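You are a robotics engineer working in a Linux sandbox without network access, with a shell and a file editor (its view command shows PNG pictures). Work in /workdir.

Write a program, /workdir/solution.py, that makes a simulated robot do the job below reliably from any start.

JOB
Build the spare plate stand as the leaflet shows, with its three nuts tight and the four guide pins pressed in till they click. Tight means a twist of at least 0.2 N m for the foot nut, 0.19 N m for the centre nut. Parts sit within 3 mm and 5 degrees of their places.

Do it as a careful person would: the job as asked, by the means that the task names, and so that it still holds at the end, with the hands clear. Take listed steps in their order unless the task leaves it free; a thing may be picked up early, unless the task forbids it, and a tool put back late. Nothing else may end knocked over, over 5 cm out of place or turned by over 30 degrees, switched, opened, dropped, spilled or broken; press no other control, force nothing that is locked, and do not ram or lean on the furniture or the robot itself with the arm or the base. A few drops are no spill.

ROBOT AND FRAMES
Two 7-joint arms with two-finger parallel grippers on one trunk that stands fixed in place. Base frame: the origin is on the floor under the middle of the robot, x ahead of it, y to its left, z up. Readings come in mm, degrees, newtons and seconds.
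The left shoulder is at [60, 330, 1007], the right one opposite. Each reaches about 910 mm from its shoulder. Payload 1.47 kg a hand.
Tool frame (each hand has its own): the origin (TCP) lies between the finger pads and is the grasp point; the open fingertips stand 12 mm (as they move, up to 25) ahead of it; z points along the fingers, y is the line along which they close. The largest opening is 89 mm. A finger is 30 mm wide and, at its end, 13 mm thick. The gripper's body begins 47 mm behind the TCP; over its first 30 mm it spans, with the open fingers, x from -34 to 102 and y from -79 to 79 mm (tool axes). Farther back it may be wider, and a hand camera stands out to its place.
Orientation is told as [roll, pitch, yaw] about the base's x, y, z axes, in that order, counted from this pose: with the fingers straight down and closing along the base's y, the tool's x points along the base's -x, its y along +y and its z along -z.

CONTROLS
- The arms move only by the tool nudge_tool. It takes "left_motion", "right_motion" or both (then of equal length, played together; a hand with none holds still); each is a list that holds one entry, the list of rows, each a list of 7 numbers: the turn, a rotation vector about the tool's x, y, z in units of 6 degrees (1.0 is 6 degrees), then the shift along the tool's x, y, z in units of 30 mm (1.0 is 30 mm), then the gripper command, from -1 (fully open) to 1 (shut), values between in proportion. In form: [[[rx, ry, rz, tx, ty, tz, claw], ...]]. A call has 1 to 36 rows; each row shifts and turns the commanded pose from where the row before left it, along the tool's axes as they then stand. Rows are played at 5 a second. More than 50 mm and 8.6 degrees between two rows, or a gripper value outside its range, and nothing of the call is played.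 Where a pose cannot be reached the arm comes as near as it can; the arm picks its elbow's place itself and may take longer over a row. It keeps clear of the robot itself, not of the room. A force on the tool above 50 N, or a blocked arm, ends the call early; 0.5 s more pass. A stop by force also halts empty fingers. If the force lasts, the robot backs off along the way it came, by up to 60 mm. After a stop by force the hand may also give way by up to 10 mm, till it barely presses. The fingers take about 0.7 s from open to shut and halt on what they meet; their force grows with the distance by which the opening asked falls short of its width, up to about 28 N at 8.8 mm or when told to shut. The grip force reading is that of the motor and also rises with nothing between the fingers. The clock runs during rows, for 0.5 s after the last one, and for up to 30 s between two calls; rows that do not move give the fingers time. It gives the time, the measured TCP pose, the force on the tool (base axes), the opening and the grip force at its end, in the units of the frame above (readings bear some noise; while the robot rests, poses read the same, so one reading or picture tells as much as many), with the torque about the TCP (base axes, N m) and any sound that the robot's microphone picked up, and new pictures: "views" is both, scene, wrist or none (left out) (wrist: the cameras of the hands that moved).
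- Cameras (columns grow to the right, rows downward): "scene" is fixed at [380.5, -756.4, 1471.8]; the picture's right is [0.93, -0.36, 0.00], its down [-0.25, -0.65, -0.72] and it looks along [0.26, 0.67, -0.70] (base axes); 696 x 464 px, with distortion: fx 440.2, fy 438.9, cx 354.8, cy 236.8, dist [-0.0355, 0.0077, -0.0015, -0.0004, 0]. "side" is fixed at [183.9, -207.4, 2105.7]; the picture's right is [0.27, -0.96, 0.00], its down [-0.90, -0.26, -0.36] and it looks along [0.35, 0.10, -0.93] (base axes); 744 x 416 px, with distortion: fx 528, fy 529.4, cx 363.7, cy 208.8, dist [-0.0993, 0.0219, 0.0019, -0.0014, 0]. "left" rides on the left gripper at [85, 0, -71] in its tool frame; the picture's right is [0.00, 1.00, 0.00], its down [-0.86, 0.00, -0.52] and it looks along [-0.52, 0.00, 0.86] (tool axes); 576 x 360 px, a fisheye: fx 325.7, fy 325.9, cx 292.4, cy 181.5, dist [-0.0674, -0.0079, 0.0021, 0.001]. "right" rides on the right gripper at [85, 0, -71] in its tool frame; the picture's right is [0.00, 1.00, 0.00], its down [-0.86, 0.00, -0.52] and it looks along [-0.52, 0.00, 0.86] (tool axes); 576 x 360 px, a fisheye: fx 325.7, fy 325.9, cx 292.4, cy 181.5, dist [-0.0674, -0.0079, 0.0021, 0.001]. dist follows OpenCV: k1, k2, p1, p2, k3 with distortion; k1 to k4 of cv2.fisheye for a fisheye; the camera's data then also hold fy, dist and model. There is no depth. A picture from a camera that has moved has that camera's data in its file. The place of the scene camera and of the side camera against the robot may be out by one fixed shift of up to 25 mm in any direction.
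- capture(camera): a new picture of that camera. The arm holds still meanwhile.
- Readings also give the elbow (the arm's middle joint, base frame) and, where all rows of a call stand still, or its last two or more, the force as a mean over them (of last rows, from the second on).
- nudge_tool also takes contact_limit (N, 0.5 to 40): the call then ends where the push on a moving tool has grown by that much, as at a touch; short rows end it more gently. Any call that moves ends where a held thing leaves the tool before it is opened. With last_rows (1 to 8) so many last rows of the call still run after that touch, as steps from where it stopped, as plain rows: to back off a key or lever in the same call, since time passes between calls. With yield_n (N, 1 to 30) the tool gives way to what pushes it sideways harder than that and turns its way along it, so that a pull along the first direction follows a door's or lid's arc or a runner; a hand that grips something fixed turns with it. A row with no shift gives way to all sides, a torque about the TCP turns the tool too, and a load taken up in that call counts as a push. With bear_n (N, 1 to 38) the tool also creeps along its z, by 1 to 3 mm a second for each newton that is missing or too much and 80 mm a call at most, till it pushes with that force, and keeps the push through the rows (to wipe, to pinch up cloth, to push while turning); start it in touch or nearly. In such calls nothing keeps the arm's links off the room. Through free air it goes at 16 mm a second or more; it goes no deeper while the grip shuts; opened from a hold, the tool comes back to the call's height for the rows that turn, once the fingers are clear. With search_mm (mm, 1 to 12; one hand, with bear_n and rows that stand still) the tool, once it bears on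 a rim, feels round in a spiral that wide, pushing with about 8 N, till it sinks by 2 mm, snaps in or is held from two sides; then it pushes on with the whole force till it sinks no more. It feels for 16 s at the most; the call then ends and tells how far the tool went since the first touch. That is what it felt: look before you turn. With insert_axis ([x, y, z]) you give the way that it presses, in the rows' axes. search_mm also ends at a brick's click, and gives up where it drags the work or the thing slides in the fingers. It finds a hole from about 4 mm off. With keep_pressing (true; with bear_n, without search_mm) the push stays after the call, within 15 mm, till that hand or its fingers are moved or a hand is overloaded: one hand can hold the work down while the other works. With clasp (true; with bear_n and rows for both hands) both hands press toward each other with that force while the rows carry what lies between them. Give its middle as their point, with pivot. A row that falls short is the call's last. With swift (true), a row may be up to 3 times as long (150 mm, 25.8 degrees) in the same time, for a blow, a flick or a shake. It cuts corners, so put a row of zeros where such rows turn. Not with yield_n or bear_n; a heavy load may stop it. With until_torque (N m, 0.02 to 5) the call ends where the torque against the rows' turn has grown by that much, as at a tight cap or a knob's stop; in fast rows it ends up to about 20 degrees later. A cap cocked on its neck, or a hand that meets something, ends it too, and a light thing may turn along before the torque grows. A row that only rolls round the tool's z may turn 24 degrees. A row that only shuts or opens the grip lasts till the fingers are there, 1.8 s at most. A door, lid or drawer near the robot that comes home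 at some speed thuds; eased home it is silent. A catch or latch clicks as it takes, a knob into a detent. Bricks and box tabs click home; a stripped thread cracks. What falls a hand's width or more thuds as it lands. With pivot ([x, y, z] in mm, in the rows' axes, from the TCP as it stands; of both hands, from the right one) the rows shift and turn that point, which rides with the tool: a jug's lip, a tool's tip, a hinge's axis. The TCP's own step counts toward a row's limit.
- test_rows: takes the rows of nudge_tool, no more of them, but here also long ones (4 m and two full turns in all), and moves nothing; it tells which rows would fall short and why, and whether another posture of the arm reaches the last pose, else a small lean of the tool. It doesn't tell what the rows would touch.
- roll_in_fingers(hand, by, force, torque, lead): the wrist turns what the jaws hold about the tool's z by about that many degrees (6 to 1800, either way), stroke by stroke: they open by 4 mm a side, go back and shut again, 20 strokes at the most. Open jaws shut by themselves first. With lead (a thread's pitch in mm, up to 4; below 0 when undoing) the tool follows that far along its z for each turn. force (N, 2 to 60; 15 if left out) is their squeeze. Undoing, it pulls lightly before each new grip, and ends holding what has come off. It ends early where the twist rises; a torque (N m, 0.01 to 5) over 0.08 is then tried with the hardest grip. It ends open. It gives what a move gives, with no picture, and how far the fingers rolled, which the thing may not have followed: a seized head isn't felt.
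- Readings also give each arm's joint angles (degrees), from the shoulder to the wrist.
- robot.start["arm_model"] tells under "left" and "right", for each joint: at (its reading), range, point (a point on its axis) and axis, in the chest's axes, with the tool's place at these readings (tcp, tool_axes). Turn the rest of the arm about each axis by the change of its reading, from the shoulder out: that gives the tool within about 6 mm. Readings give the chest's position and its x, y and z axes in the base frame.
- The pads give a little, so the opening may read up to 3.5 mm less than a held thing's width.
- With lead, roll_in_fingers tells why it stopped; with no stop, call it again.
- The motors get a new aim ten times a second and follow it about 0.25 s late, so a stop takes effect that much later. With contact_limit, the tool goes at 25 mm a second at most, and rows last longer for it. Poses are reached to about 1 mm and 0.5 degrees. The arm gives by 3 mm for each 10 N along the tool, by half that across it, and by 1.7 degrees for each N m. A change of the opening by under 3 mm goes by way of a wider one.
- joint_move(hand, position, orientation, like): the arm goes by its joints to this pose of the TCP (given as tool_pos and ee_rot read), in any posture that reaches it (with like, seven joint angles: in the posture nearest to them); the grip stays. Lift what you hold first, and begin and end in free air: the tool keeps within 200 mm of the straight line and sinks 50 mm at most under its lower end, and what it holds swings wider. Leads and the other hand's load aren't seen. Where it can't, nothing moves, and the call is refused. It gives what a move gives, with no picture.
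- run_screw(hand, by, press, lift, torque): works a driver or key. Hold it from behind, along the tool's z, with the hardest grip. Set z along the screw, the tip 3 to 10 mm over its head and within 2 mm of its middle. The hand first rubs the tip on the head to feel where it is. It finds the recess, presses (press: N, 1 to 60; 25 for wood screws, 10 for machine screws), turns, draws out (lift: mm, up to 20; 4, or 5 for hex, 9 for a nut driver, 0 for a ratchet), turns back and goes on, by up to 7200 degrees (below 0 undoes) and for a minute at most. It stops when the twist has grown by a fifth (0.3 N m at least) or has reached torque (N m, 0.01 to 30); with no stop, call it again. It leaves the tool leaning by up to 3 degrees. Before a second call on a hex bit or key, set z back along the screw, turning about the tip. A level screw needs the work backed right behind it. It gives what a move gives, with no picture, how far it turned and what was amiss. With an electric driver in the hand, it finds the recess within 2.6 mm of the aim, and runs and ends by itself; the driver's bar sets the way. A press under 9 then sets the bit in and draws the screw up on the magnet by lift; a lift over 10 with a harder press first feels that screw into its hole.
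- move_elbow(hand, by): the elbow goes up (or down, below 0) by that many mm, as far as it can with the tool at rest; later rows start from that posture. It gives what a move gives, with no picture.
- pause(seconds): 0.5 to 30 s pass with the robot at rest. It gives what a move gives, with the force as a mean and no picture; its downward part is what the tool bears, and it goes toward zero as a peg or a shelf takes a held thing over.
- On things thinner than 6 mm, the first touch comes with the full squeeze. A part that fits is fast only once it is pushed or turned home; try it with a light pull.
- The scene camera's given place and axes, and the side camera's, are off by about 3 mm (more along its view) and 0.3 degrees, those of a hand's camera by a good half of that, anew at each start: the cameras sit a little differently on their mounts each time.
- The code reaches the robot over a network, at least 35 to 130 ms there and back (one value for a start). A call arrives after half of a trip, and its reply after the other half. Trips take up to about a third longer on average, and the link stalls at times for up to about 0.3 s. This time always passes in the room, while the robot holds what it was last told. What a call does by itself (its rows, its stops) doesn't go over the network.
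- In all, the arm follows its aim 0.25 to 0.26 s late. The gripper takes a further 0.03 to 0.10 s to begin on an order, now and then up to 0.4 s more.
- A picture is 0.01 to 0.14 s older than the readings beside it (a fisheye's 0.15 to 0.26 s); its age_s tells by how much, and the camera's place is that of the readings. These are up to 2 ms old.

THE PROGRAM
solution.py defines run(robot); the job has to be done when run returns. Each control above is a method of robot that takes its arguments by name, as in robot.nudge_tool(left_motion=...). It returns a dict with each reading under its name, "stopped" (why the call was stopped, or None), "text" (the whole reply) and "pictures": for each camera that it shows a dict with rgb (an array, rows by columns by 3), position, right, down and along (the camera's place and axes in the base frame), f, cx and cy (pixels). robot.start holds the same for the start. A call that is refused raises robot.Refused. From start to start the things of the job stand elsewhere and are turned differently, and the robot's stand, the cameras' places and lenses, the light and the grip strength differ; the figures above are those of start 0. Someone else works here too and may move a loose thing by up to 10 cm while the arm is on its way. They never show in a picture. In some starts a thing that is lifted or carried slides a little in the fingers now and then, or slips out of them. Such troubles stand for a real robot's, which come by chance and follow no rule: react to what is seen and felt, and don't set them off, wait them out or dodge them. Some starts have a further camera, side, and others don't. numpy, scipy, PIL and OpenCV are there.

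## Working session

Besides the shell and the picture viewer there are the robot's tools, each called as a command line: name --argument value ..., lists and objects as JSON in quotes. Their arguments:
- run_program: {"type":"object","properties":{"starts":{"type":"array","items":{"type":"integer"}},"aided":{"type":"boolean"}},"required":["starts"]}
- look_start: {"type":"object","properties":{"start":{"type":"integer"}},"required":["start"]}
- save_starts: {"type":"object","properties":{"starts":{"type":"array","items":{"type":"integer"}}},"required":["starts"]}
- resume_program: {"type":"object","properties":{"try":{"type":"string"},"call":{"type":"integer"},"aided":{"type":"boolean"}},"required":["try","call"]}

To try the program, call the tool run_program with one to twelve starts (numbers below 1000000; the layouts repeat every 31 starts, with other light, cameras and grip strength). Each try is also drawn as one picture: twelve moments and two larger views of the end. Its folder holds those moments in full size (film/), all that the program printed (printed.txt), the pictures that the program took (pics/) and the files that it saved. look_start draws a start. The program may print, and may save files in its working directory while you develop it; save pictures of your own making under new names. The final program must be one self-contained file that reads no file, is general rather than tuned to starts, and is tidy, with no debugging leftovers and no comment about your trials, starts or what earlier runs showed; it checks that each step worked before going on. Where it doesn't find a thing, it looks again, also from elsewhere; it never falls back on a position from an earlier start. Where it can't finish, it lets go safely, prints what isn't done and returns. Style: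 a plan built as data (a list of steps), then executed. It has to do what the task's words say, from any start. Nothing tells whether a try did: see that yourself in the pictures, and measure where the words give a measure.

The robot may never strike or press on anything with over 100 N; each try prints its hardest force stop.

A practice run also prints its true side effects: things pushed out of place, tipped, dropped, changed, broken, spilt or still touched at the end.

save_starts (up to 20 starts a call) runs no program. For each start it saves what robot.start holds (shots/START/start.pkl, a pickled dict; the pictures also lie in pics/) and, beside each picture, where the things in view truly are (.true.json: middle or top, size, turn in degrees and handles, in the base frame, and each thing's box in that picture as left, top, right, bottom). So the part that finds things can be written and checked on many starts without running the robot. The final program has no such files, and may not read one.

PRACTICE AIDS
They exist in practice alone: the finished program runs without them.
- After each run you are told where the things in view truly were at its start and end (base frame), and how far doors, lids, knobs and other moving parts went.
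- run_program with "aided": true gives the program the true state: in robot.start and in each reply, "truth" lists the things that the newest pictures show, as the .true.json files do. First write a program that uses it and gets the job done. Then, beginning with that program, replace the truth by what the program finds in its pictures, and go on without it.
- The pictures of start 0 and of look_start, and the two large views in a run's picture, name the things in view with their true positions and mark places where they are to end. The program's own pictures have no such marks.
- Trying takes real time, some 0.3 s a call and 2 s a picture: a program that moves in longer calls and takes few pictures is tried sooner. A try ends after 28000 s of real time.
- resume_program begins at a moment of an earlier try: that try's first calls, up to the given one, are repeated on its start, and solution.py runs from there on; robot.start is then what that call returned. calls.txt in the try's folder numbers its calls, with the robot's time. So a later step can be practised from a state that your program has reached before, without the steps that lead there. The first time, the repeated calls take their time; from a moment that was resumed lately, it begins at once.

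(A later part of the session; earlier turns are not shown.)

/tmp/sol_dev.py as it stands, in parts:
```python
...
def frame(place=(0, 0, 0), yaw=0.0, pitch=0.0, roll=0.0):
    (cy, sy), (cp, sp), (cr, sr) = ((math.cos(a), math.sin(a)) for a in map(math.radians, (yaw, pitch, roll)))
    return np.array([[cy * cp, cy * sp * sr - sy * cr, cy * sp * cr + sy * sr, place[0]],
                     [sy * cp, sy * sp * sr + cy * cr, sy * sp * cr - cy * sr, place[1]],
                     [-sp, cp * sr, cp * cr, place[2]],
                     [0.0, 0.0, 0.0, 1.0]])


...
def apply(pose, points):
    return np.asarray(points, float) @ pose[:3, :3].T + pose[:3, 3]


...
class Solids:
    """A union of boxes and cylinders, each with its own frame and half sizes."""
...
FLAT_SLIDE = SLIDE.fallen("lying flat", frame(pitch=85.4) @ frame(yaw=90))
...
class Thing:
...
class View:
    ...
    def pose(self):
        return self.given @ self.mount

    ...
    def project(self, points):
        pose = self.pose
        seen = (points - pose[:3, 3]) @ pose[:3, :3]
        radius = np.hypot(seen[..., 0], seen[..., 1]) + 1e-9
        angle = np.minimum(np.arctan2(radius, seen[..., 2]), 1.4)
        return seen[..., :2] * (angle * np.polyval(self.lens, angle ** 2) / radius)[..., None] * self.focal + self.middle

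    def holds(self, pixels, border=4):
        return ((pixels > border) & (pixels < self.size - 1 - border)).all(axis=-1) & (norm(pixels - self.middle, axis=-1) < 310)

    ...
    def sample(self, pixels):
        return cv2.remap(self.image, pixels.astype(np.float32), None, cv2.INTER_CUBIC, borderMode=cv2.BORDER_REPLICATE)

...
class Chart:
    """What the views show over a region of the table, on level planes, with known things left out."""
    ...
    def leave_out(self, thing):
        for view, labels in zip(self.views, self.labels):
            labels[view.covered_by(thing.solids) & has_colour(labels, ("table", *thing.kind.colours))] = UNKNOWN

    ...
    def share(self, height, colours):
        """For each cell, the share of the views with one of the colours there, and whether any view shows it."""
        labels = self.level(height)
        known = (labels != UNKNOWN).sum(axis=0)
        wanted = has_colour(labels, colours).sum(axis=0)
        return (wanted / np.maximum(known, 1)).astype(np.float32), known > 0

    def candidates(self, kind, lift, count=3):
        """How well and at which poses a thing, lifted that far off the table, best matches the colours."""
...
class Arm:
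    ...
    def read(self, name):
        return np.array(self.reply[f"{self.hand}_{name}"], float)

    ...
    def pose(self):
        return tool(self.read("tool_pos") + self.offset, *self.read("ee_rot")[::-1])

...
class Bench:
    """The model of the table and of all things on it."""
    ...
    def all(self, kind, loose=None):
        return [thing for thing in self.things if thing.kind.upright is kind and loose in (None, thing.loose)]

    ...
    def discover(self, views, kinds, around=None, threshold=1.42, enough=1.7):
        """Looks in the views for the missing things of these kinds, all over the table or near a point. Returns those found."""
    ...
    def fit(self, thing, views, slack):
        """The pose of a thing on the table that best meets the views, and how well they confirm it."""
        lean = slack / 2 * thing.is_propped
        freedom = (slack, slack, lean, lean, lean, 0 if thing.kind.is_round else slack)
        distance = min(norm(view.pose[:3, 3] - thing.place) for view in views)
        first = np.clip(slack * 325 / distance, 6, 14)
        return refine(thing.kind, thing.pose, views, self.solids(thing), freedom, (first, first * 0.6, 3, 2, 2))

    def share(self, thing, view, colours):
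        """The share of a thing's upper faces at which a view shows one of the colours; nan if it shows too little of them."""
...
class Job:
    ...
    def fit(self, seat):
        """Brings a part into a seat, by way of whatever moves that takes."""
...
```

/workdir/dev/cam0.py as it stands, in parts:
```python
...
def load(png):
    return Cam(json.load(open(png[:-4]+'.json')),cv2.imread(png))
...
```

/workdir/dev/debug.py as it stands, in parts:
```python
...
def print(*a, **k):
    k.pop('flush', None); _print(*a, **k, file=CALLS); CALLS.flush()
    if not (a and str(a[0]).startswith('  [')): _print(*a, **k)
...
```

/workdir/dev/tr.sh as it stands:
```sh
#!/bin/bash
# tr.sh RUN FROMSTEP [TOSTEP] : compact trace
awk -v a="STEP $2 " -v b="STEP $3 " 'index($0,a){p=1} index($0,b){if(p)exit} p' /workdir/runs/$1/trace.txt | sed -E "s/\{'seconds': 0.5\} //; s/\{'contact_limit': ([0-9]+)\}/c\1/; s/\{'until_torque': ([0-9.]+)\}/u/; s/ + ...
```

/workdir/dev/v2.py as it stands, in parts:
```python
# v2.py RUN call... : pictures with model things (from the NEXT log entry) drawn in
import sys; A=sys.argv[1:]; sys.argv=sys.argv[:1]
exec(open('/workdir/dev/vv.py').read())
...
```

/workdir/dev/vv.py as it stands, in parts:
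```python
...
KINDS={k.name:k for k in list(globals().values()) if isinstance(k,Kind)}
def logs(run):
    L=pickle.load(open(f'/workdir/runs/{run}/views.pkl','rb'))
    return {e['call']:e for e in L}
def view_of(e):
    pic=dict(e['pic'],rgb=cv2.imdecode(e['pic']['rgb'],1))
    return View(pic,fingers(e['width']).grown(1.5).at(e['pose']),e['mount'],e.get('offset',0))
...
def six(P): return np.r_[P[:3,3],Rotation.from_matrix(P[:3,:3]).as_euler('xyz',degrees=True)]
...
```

View /tmp/a.png

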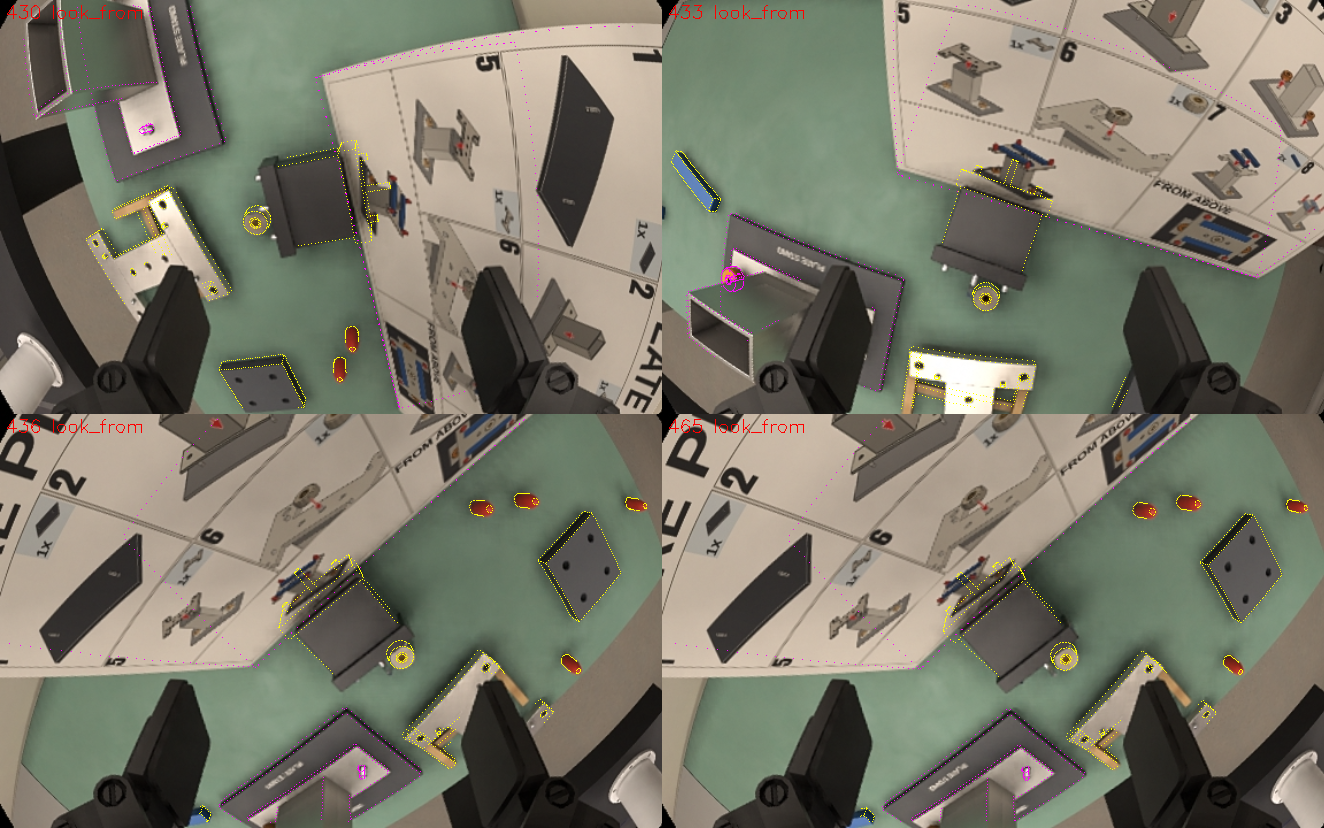

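```bash
cd /workdir; cat > dev/f3.py <<'E'
# replay every 'examine' of the logged runs against the truth:  f3.py PART REGEX
import sys,glob,re
part=int(sys.argv[1]); pat=sys.argv[2]; only=[int(a) for a in sys.argv[3:]]; sys.argv=sys.argv[:1]
exec(open('/workdir/dev/vv.py').read())
N={'column':'stand column','slide':'stand slide','carrier':'nest carrier','rail':'nest rail','foot nut':'foot nut','centre nut':'centre nut','guide pin':'guide pin'}
cases=[]
for run in sorted(r.split('/')[-1] for r in glob.glob('/workdir/runs/0*')):
    if not re.match(pat,run): continue
    L=logs(run); d=pickle.load(open(f'/workdir/runs/{run}/states.pkl','rb')); d=d[max(k for k in d if k!='end')][1]; seen=set()
    for m in re.finditer(r"\[(\d+) \d+\] discover examine 3 \['([a-z ]+)'\]",open(f'/workdir/runs/{run}/trace.txt').read()):
        c=int(m[1]); es=[L[k] for k in sorted(L) if k<=c][-3:]
        known=[p[:3,3] for n,p,l,ld in es[-1]['things'] if n.startswith(m[2])]
        tr={tuple(t['centre']):t for e in es for t in e['truth'] or [] if t['name']==N[m[2]] and all(norm((t['centre']-k)[:2])>12 for k in known)}
        key=(m[2],tuple(np.round(np.array(list(tr)).ravel()/5)),tuple(np.round(es[1]['pose'][:2,3]/30)))
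        if key in seen or only and c not in only: continue
        seen.add(key); cases.append((run,c,m[2],es,list(tr.values()),d))
def bench_at(es,d):
    b=Bench(); b.room=Solids(*d['room']); b.xs,b.ys=d['xs'],d['ys']; b.things=[Thing(KINDS[n],p,l) for n,p,l,ld in es[-1]['things']]; return b
if part>=0:
  for run,c,name,es,tr,d in cases[part::2] if not only else cases:
    b=bench_at(es,d); views=[view_of(e) for e in es]; P=views[1].pose; around=P[:3,3]+P[:3,2]*290; t0=time.process_time()
    f=b.discover(views,[KINDS[name]],around,enough=1.9)
    out=[]
    for t in f:
        mid=apply(t.pose@t.kind.posture,(0,0,t.kind.upright.height/2)); err=min([norm(mid-x['centre']) for x in tr] or [999])
        out.append(f"{'ok ' if err<4 else 'BAD'} {t.kind.name} {six(t.pose).round(0)} err {err:.1f}")
    print(run,c,name,[(x['centre'],x['tilt']) for x in tr],out or 'NONE','%.0fs'%(time.process_time()-t0),flush=True)
E
export OMP_NUM_THREADS=1; (timeout 570 python dev/f3.py 0 028 > /tmp/f0.txt 2>&1 &  timeout 570 python dev/f3.py 1 028 > /tmp/f1.txt 2>&1; wait); sort /tmp/f0.txt /tmp/f1.txt | sed -E 's/ +/ /g; s/\.0//g; s/028_start//'
```

```text
13 154 foot nut [([637, -16, 748], 0)] ['ok foot nut [637. -16. 740. 0. 0. 0.] err 0.3'] 1s
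13 208 foot nut [([346, 359, 8], 0)] NONE 4s
13 419 slide [([647, -155, 761], 85)] NONE 19s
13 436 slide [([647, -155, 761], 85)] ['BAD slide lying flat [ 683. -157. 740. 0. 0. -2.] err 36.5'] 19s
13 465 slide [([647, -155, 761], 85)] ['BAD slide lying flat [ 682. -156. 741. 1. 2. -1.] err 36.3'] 19s
13 620 slide [([647, -155, 761], 85)] ['BAD slide lying flat [ 683. -156. 742. 1. 1. -1.] err 36.6'] 17s
13 74 column [([750, 249, 808], 0)] ['ok column [750. 249. 740. 0. 0. 131.] err 0.2'] 18s
17 1015 guide pin [([612, -234, 759], 0)] ['ok guide pin [ 612. -234. 740. 0. 0. 0.] err 0.5'] 1s
17 1119 guide pin [([437, -322, 759], 0)] ['ok guide pin [ 437. -322. 740. 0. 0. 0.] err 0.5'] 1s
17 129 foot nut [([530, 3, 773], 90)] NONE 2s
17 189 foot nut [([530, 3, 773], 90)] NONE 2s
17 423 slide [([624, 200, 761], 85)] ['ok slide lying flat [624. 199. 740. 0. 0. 107.] err 0.7'] 10s
17 595 carrier [([487, -176, 761], 0)] ['ok carrier [ 486. -176. 751. 0. -0. 73.] err 1.3'] 3s
17 665 foot nut [([530, 3, 773], 90)] NONE 4s
17 722 centre nut [([760, 40, 746], 0)] ['ok centre nut [760. 40. 740. 0. 0. 0.] err 0.5'] 5s
17 74 column [([728, 260, 808], 0)] ['ok column [728. 260. 740. 0. 0. 15.] err 0.2'] 8s
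17 820 rail [([520, 220, 748], 0)] ['ok rail [520. 219. 740. 0. 0. 52.] err 0.9'] 0s
17 916 rail [([524, 346, 748], 0)] ['ok rail [524. 345. 740. 0. 0. 6.] err 0.7'] 0s
18 128 foot nut [([611, 80, 748], 0)] ['ok foot nut [611. 80. 740. 0. 0. 0.] err 0.4'] 2s
18 181 foot nut [([685, 97, 748], 0)] ['ok foot nut [686. 97. 740. 0. 0. 0.] err 1.1'] 1s
18 231 slide [([640, -120, 780], 85)] NONE 12s
18 250 slide [([640, -120, 780], 85)] ['ok slide on its edge [ 641. -122. 740. 0. 0. 87.] err 1.8'] 11s
18 330 carrier [([540, -180, 760], 0)] ['ok carrier [ 541. -181. 752. 0. -0. 109.] err 1.2'] 2s
18 451 centre nut [([631, 50, 746], 0)] ['ok centre nut [631. 50. 740. 0. 0. 0.] err 0.4'] 3s
18 500 rail [([499, 286, 748], 0)] ['ok rail [499. 285. 740. 0. 0. 173.] err 0.9'] 0s
18 555 rail [([476, 388, 748], 180)] ['ok rail [476. 388. 740. 0. 0. 50.] err 0.1'] 0s
18 689 guide pin [([493, -131, 747], 90)] ['ok guide pin lying down [ 494. -130. 740. 0. 0. -89.] err 1.1'] 3s
18 745 guide pin [([489, -252, 747], 90)] ['ok guide pin lying down [ 490. -253. 740. 0. 0. -67.] err 1.2'] 4s
18 75 column [([753, 392, 808], 0)] ['ok column [753. 391. 740. 0. 0. 118.] err 0.9'] 15s
18 839 guide pin [([493, -131, 747], 90)] ['ok guide pin lying down [ 494. -131. 740. 0. 0. -89.] err 0.7'] 3s
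18 950 guide pin [([493, -131, 747], 90)] ['ok guide pin lying down [ 493. -131. 740. 0. 0. -89.] err 0.5'] 3s
20 124 foot nut [([620, 53, 748], 0)] ['ok foot nut [620. 53. 740. 0. 0. 0.] err 0.2'] 0s
20 180 foot nut [([464, 239, 748], 0)] ['ok foot nut [464. 239. 740. 0. 0. 0.] err 0.4'] 0s
20 235 slide [([737, 213, 785], 0)] ['ok slide [737. 213. 740. 0. 0. 156.] err 0.6'] 4s
20 290 carrier [([516, -315, 760], 0)] ['ok carrier [ 517. -315. 752. 1. 0. 91.] err 0.7'] 2s
20 345 centre nut [([432, -179, 746], 180)] ['ok centre nut [ 432. -179. 740. 0. 0. 0.] err 0.4'] 3s
20 397 rail [([514, 142, 748], 0)] ['ok rail [514. 142. 740. 0. 0. 84.] err 0.3'] 0s
20 449 rail [([496, 327, 748], 0)] ['ok rail [496. 328. 740. 0. 0. 178.] err 0.5'] 0s
20 504 guide pin [([614, -308, 759], 0)] ['ok guide pin [ 615. -308. 740. 0. 0. 0.] err 0.8'] 1s
20 558 guide pin [([595, -376, 747], 90)] ['ok guide pin lying down [ 595. -376. 740. 0. 0. -143.] err 0.3'] 5s
20 73 column [([629, 224, 808], 0)] ['ok column [629. 224. 740. 0. 0. 90.] err 0.4'] 7s
```

```bash
cd /workdir; W=190 dev/tr.sh 028_start20 11 13 | tail -32; cat > dev/v3.py <<'E'
# v3.py NAME RUN:call ... : zoom on things of that true name
import sys; A=sys.argv[1:]; sys.argv=sys.argv[:1]
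exec(open('/workdir/dev/vv.py').read())
ims=[]; R=int(os.environ.get('R',40))
for a in A[1:]:
    run,c=a.split(':'); L=logs(run); e=L[min(L,key=lambda k:abs(k-int(c)))]; v=view_of(e); rgb=cv2.imdecode(e['pic']['rgb'],1)[...,::-1]
    for t in e['truth']:
        if t['name']==A[0] and v.holds(v.project(np.array(t['centre'],float))):
            x,y=v.project(np.array(t['centre'],float)); im=cv2.resize(cv2.getRectSubPix(np.ascontiguousarray(rgb),(2*R,2*R),(float(x),float(y))),(320,320),interpolation=cv2.INTER_CUBIC)
            cv2.putText(im,f"{run[-7:]} {e['call']} tilt {t['tilt']} z {t['centre'][2]}",(5,18),0,.55,(0,255,255)); ims.append(im)
while len(ims)%4: ims.append(ims[0]*0)
cv2.imwrite('/tmp/a.png',np.vstack([np.hstack(ims[i:i+4]) for i in range(0,len(ims),4)]))
E
sed -i 's/^import sys; A/import sys,os; A/' dev/v3.py; python dev/v3.py 'centre nut' 028_start20:322 028_start20:326 028_start20:329 028_start20:342 028_start20:348 028_start20:352 028_start20:356 028_start20:372
```

```text
347 604.8 l32 [435.0 -177.4 828.0] [-0.3 9.9 -179.9] F[0.1 0.2 0.4] T[0.02 -0.02 -0.03] w37.6 0.1 J[21 47 48] 
348 606.0 move_ l {'by': 150} [435.6 -177.3 827.8] [-0.3 9.9 -179.9] F[0.5 0.3 -0.3] T[0.04 -0.01 -0.03] w37.6 0.0 J[35 39 27] ['left hand out of reach approached as far as the arm can: row 
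349 607.1 pause l [435.4 -177.3 827.7] [-0.3 9.9 -179.9] F[-0.2 0.2 0.3] T[-0.04 -0.04 0.0] w37.6 0.0 J[35 39 27] 
 [350 607] fit still_there fit centre nut [432.11 -178.81 740. 0. 0. 0. ] change [0.08 -0.22 0. 0. 0. 0. ] sup 0.7
 [350 607] fit still_there fit centre nut [432.15 -178.95 740. 0. 0. 0. ] change [0.12 -0.37 0. 0. 0. 0. ] sup 0.67
351 609.2 l2 c8 [431.2 -179.3 800.1] [0.2 9.7 -179.8] F[-0.3 -0.5 0.0] T[0.02 -0.01 -0.02] w37.6 0.1 J[35 42 26] 
352 610.8 l2 c8 [430.7 -177.2 774.3] [-0.1 10.1 179.9] F[-0.1 0.2 -0.6] T[-0.01 0.02 0.0] w37.6 0.0 J[36 44 24] 
353 611.9 pause l [430.6 -177.4 774.7] [-0.1 10.1 179.9] F[0.1 0.0 -0.1] T[-0.01 -0.01 0.0] w37.6 0.0 J[36 44 24] 
 [354 612] fit still_there fit centre nut [432.17 -178.86 740. 0. 0. 0. ] change [0.06 -0.05 0. 0. 0. 0. ] sup 0.6
 [354 612] fit still_there fit centre nut [431.95 -178.82 740. 0. 0. 0. ] change [-0.16 -0.01 0. 0. 0. 0. ] sup 0.56
355 613.0 l1 [430.8 -179.0 770.1] [-0.1 10.1 179.9] F[-0.5 0.5 -0.7] T[0.0 0.0 0.0] w37.6 0.1 J[37 44 24] 
356 614.0 l1 [430.7 -179.3 770.1] [-0.1 10.1 179.9] F[0.2 0.7 0.0] T[0.0 0.01 -0.01] w25.6 27.4 J[37 44 24] 
357 615.1 pause l [430.7 -179.3 770.1] [-0.1 10.1 179.9] F[-0.4 -0.3 -0.1] T[0.02 -0.02 0.0] w25.6 27.7 J[37 44 24] 
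 [358 615] fit carry_out take centre nut [431.13 -179.73 740.06 0.11 0.08 -0.08] change [-1.04 -0.48 0.06 0.01 0.08 0. ] sup 0.53
359 616.6 l3 [430.7 -178.4 794.9] [-0.1 10.1 179.8] F[-1.3 0.0 -0.2] T[0.04 0.0 -0.05] w25.6 28.1 J[36 42 25] 
360 620.2 l12 [529.6 -75.4 975.8] [0.0 10.5 135.1] F[-0.2 -0.3 -0.2] T[-0.01 0.0 0.0] w25.6 28.0 J[10 26 38] 
361 621.2 move_ l {'by': 150} [529.8 -75.4 976.0] [0.1 10.5 135.1] F[0.3 1.1 -0.4] T[0.0 -0.01 -0.01] w25.6 28.4 J[18 23 27] ['left hand out of reach approached as far as the arm can: row 1'
362 622.3 pause l [529.9 -75.4 975.9] [0.1 10.5 135.1] F[-0.2 0.0 -0.3] T[-0.01 -0.03 -0.01] w25.6 27.6 J[18 23 27] 
 [363 622] load centre nut change [-0.05 0.13 -0.04 -0.01 -0.02 0.01] sup 0.69 mid [529.9 -76.33 951.97] ([531.0 -76.0 952.0] 5.0 179)
 [363 622] stand 0.9 [-0. -0.16 0.14 -0.02 0.01 -0.1 ]
364 623.7 l1 [530.1 -72.9 965.6] [0.0 10.0 134.8] F[-0.4 -0.1 -0.8] T[0.02 -0.01 0.0] w25.6 27.5 J[18 24 27] 
365 624.8 pause l [529.9 -72.7 964.8] [0.0 10.0 134.8] F[-0.5 0.1 -0.5] T[0.05 0.0 0.0] w25.6 28.1 J[18 24 27] 
 [366 625] load centre nut change [-0.08 -0.02 -0.08 -0.02 -0.01 0. ] sup 0.67 mid [529.91 -73.36 940.83] ([531.0 -74.0 941.0] 4.0 180)
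 [366 625] stand 0.89 [0.03 -0.08 0.13 -0.03 0.01 0.04]
367 626.1 l1 [530.8 -74.1 959.8] [0.0 10.0 134.7] F[0.3 0.3 -0.4] T[-0.03 0.0 0.01] w25.6 27.8 J[18 24 27] 
368 627.5 l4 c4 [530.0 -74.5 948.1] [-0.2 10.4 135.2] F[0.9 0.2 -0.4] T[0.0 -0.01 -0.02] w25.6 28.1 J[20 24 24] 
 [368 628] height 5.96
369 628.5 l1 [530.0 -74.4 948.2] [-0.2 10.4 135.2] F[0.4 -0.1 0.1] T[0.02 -0.02 0.01] w37.5 0.0 J[20 24 24] 
370 629.5 l2 [529.6 -74.4 978.1] [-0.3 10.5 135.2] F[-0.1 -0.5 -0.1] T[-0.02 -0.03 0.0] w37.5 0.0 J[20 23 25] 
371 630.5 pause l [529.7 -74.4 977.7] [-0.2 10.4 135.2] F[-0.5 -0.3 -0.7] T[-0.04 0.02 -0.02] w37.5 0.0 J[20 23 25] 
 [372 630] fit set_in confirm centre nut [531.85 -75.93 918.24 0. -0. 89.88] change [1.23 -1.32 -0.28 0. 0. 0. ] sup 0.67
 [372 630] confirm centre nut 0.67 1.32 [0.87]
```

View /tmp/a.png

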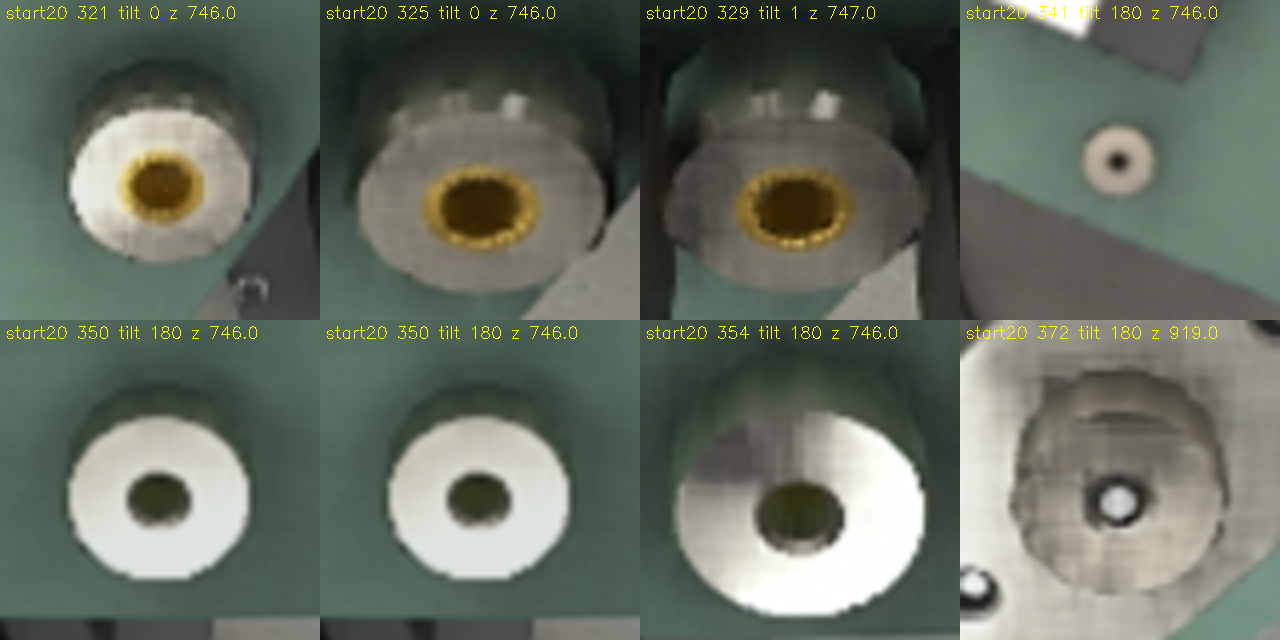

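```bash
cd /workdir; python - <<'E'
import pickle,glob
import numpy as np
for f in sorted(glob.glob('runs/0*/views.pkl')):
    try: L=pickle.load(open(f,'rb'))
    except Exception as x: continue
    best={}
    for e in L:
        for t in e.get('truth') or []:
            if 'nut' in t['name'] and t['tilt']>30 and t['centre'][2]>700:
                d=np.linalg.norm(np.array(t['centre'])-e['pic']['position']); k=(t['name'],round(t['tilt']/45)*45)
                if k not in best or d<best[k][0]: best[k]=(round(d),e['call'],t['centre'])
    if best: print(f,best)
E
cat dev/x5.py | head -40; python dev/v3.py 'foot nut' 028_start20:103 028_start20:107 028_start20:111 028_start13:141 028_start13:147
```

```text
runs/013_start11/views.pkl {('centre nut', 90): (93, 246, [449.0, 78.0, 1004.0]), ('foot nut', 90): (90, 280, [448.0, 80.0, 1008.0])}
runs/023_start12/views.pkl {('foot nut', 90): (243, 169, [500.0, -60.0, 754.0])}
runs/028_start17/views.pkl {('foot nut', 90): (220, 171, [530.0, 3.0, 773.0])}
runs/028_start20/views.pkl {('centre nut', 180): (120, 605, [530.0, -75.0, 919.0])}

def mess(job, kind, pitch, roll, leans=None):
    keep = GRIPS[kind]
    if leans: GRIPS[kind] = [g for g in keep if leans[0] <= tool_angles(g.pose)[1] <= leans[1]]
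    try:
        for _ in range(3):
            job.search()
            moves = [plan_staging(job.bench, t, lambda: True) for t in job.bench.all(kind, True)]
            m = min(filter(None, moves), key=lambda m: m.cost)
            if job.approach(m): break
    finally: GRIPS[kind] = keep
    job.take(m); arm = job.arm
    top = raised(m.goal, 120) @ job.grasp; job.travel(top)
    c = frame(apply(top @ inv(job.grasp), (0, 0, kind.height / 2)), tool_angles(top)[0])
    P = c @ frame(pitch=pitch, roll=roll) @ inv(c) @ top
    riding = PALM + fingers(60 if kind.height < 50 else 89) + kind.solids.at(inv(job.grasp))
    P = raised(P, TABLE + 4 - riding.at(P).skin(8)[:, 2].min())
    arm.go(raised(P, top[2, 3] - P[2, 3] + 10)); arm.go(P); arm.grip(60 if kind.height < 50 else 89); arm.wait(1)
    arm.go(raised(arm.pose, 120)); t = job.load; job.load = None; job.bench.things.remove(t); kind.count -= 1
    where = np.append(m.goal[:2, 3], TABLE)
    job.bench.room += rod(2 * kind.height + 40, (TABLE, TABLE + 30), [where[:2]]); job.bench.things.append(Thing(Kind('x', (), rod(kind.height + kind.radius, (0, 20))), frame(where), False))
    for off in ((0, 110, 0), (0, -110, 0), (-100, 0, 0)):
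        job.look_from(arm.hand, camera_pose(where + off, 290))
    note('MESS', kind.name, where, [(t['centre'], t['yaw'], t['tilt']) for t in DEV['truth'] or [] if t['name'].split()[-1] == kind.name.split()[-1] and norm(t['centre'][:2] - where[:2]) < 120])
def EXPERIMENT(robot):
    job = Job(robot)
    for st in PLAN[:2]: st[1](job)
    job.bench.review = lambda view: []
    for a in ((PIN, 35, 0), (RAIL, 0, 62), (FOOT_NUT, 85, 0, (-40, -30)), (CENTRE_NUT, 85, 0, (-40, -30)), (PIN, 0, 35), (SLIDE, 0, 38), (COLUMN, 0, -48), (RAIL, 0, -75)):
        try: mess(job, *a)
        except Exception as e:
            print(a[0].name, repr(e)[:100])
            if job.load: job.arm.grip(OPEN); job.bench.things.remove(job.load); job.load.kind.count -= 1; job.load = None
            job.withdraw()
    job.park(); job.bench.things = [t for t in job.bench.things if t.kind.name != 'x']; job.bench.room = job.bench.room.only(np.arange(len(job.bench.room.poses)) < 2)
```

View /tmp/a.png

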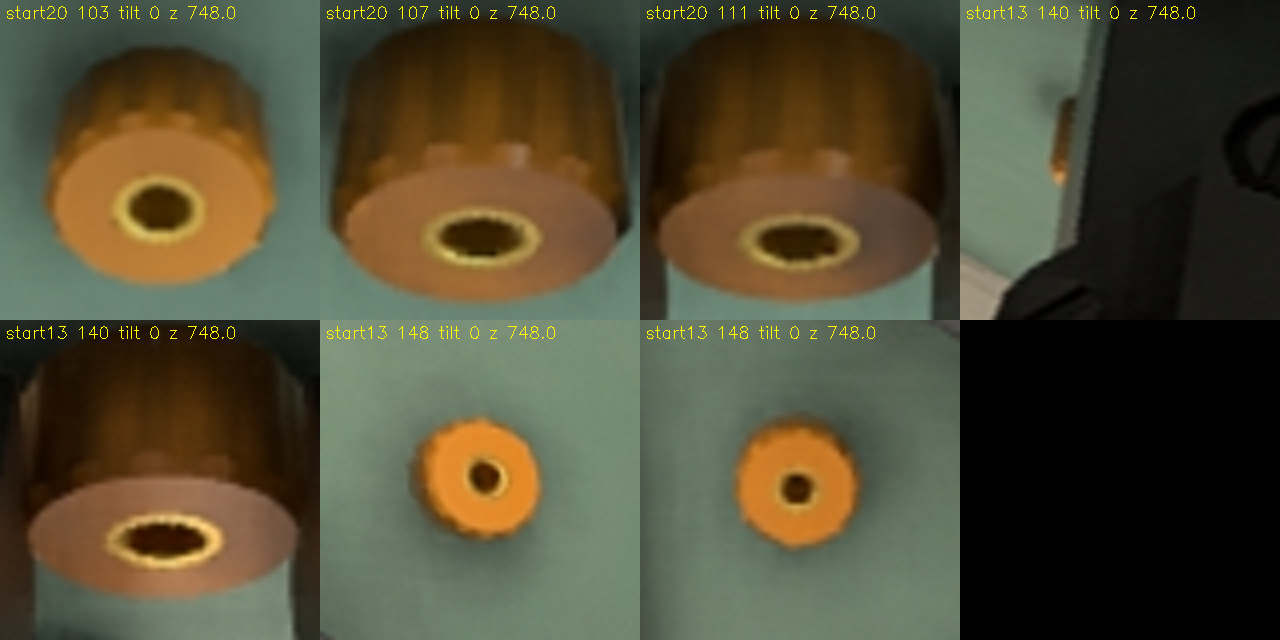

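```bash
cd /workdir; cat > dev/r1.py <<'E'
import sys,glob,re
pat=sys.argv[1]; sys.argv=sys.argv[:1]
exec(open('/workdir/dev/vv.py').read())
import collections; R=collections.defaultdict(list)
for run in sorted(r.split('/')[-1] for r in glob.glob('/workdir/runs/0*')):
    if not re.match(pat,run): continue
    try: L=logs(run)
    except Exception: continue
    for c,e in L.items():
        if e['by']!='approach' or not e['truth']: continue
        for n,p0,P,s,who in e.get('fits',[])[:1]:
            if n not in ('foot nut','centre nut') or s<.45: continue
            t=min((t for t in e['truth'] if t['name']==n),key=lambda t:norm(t['centre']-P[:3,3]),default=None)
            if not t: continue
            v=view_of(e); h=KINDS[n].height; a=np.linspace(0,math.tau,24,endpoint=False); circle=np.c_[np.cos(a),np.sin(a),0*a]
            def col(r): return 2*np.log(v.sample(v.project(apply(P,circle*r+(0,0,h)))[None])[0])
            def chroma(c): return np.median(c[:,[0,2]]-c[:,1:2],axis=0)
            d=chroma(col(4.5))-chroma(col(8)); R[n,t['tilt']>90].append((*d,norm(v.pose[:3,3]-P[:3,3]),s))
            if t['tilt']>90: print(run,c,n,d,chroma(col(8)))
for k,v in R.items():
    v=np.array(v); print(k,len(v)); print(np.percentile(v,(0,2,50,98,100),axis=0).round(2), np.sort(norm(v[:,:2],axis=1))[:8].round(2))
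E
cat > /tmp/t.py <<'E'
import sys; sys.argv=['x','-1','028_start13','436','419']
exec(open('/workdir/dev/f3.py').read())
for run,c,name,es,tr,d in cases:
    b=bench_at(es,d); views=[view_of(e) for e in es]; chart=Chart(views,(420,900),(-400,80))
    for t in b.things: chart.leave_out(t)
    for m,p in chart.candidates(FLAT_SLIDE,0): print(c,m,six(p).round(0))
    t=Thing(FLAT_SLIDE,frame((647,-155,740),176)); print(b.fit(t,views,8)[1], six(b.fit(t,views,8)[0]))
    cv2.imwrite('/tmp/a.png',cv2.resize(np.hstack([np.uint8(np.where(k,s,.5)*255) for s,k in (chart.share(34,('dark',)),chart.share(34,('table',)))]),None,fx=2.5,fy=2.5))
E
export OMP_NUM_THREADS=1; python dev/r1.py '02' & python /tmp/t.py; wait
```

```text
419 0.800319 [ 670. -154.  740.    0.    0.    0.]
419 0.750319 [ 670. -154.  740.    0.    0.  180.]
419 0.68018705 [ 626. -162.  740.    0.    0. -166.]
419 0.63018703 [ 626. -162.  740.    0.    0.   14.]
419 0.6311207 [450.  48. 740.   0.   0. 139.]
419 0.58112067 [450.  48. 740.   0.   0. -41.]
0.8711656441717791 [ 646.84 -154.91  740.      0.      0.    176.16]
436 0.81950945 [ 670. -156.  740.    0.    0.   -4.]
436 0.76950943 [ 670. -156.  740.    0.    0.  176.]
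436 0.6575448 [ 628. -144.  740.    0.    0.  156.]
436 0.6075448 [ 628. -144.  740.    0.    0.  -24.]
436 0.58432245 [874.  14. 740.   0.   0. -10.]
436 0.53432244 [874.  14. 740.   0.   0. 170.]
0.8961267605633803 [ 647.01 -155.21  740.      0.      0.    176.67]
028_start20 350 centre nut [ 0.01 -0.01] [-0.   -0.04]
028_start20 354 centre nut [ 0.02 -0.02] [ 0.01 -0.04]
('foot nut', False) 118
[[ -0.31  -0.39 120.71   0.5 ]
 [ -0.3   -0.33 122.16   0.59]
 [ -0.2    0.03 149.87   0.93]
 [ -0.14   0.41 201.66   0.98]
 [ -0.13   0.45 202.66   0.99]] [0.14 0.16 0.17 0.17 0.17 0.17 0.18 0.18]
('centre nut', False) 44
[[  0.08  -0.73 124.03   0.54]
 [  0.09  -0.72 128.6    0.65]
 [  0.14  -0.56 150.61   0.86]
 [  0.17  -0.4  195.91   0.97]
 [  0.17  -0.32 199.21   0.98]] [0.34 0.43 0.43 0.46 0.48 0.49 0.5  0.51]
('centre nut', True) 2
[[  0.01  -0.02 136.85   0.6 ]
 [  0.01  -0.02 137.83   0.6 ]
 [  0.01  -0.02 161.45   0.65]
 [  0.02  -0.01 185.07   0.7 ]
 [  0.02  -0.01 186.06   0.7 ]] [0.01 0.03]
```

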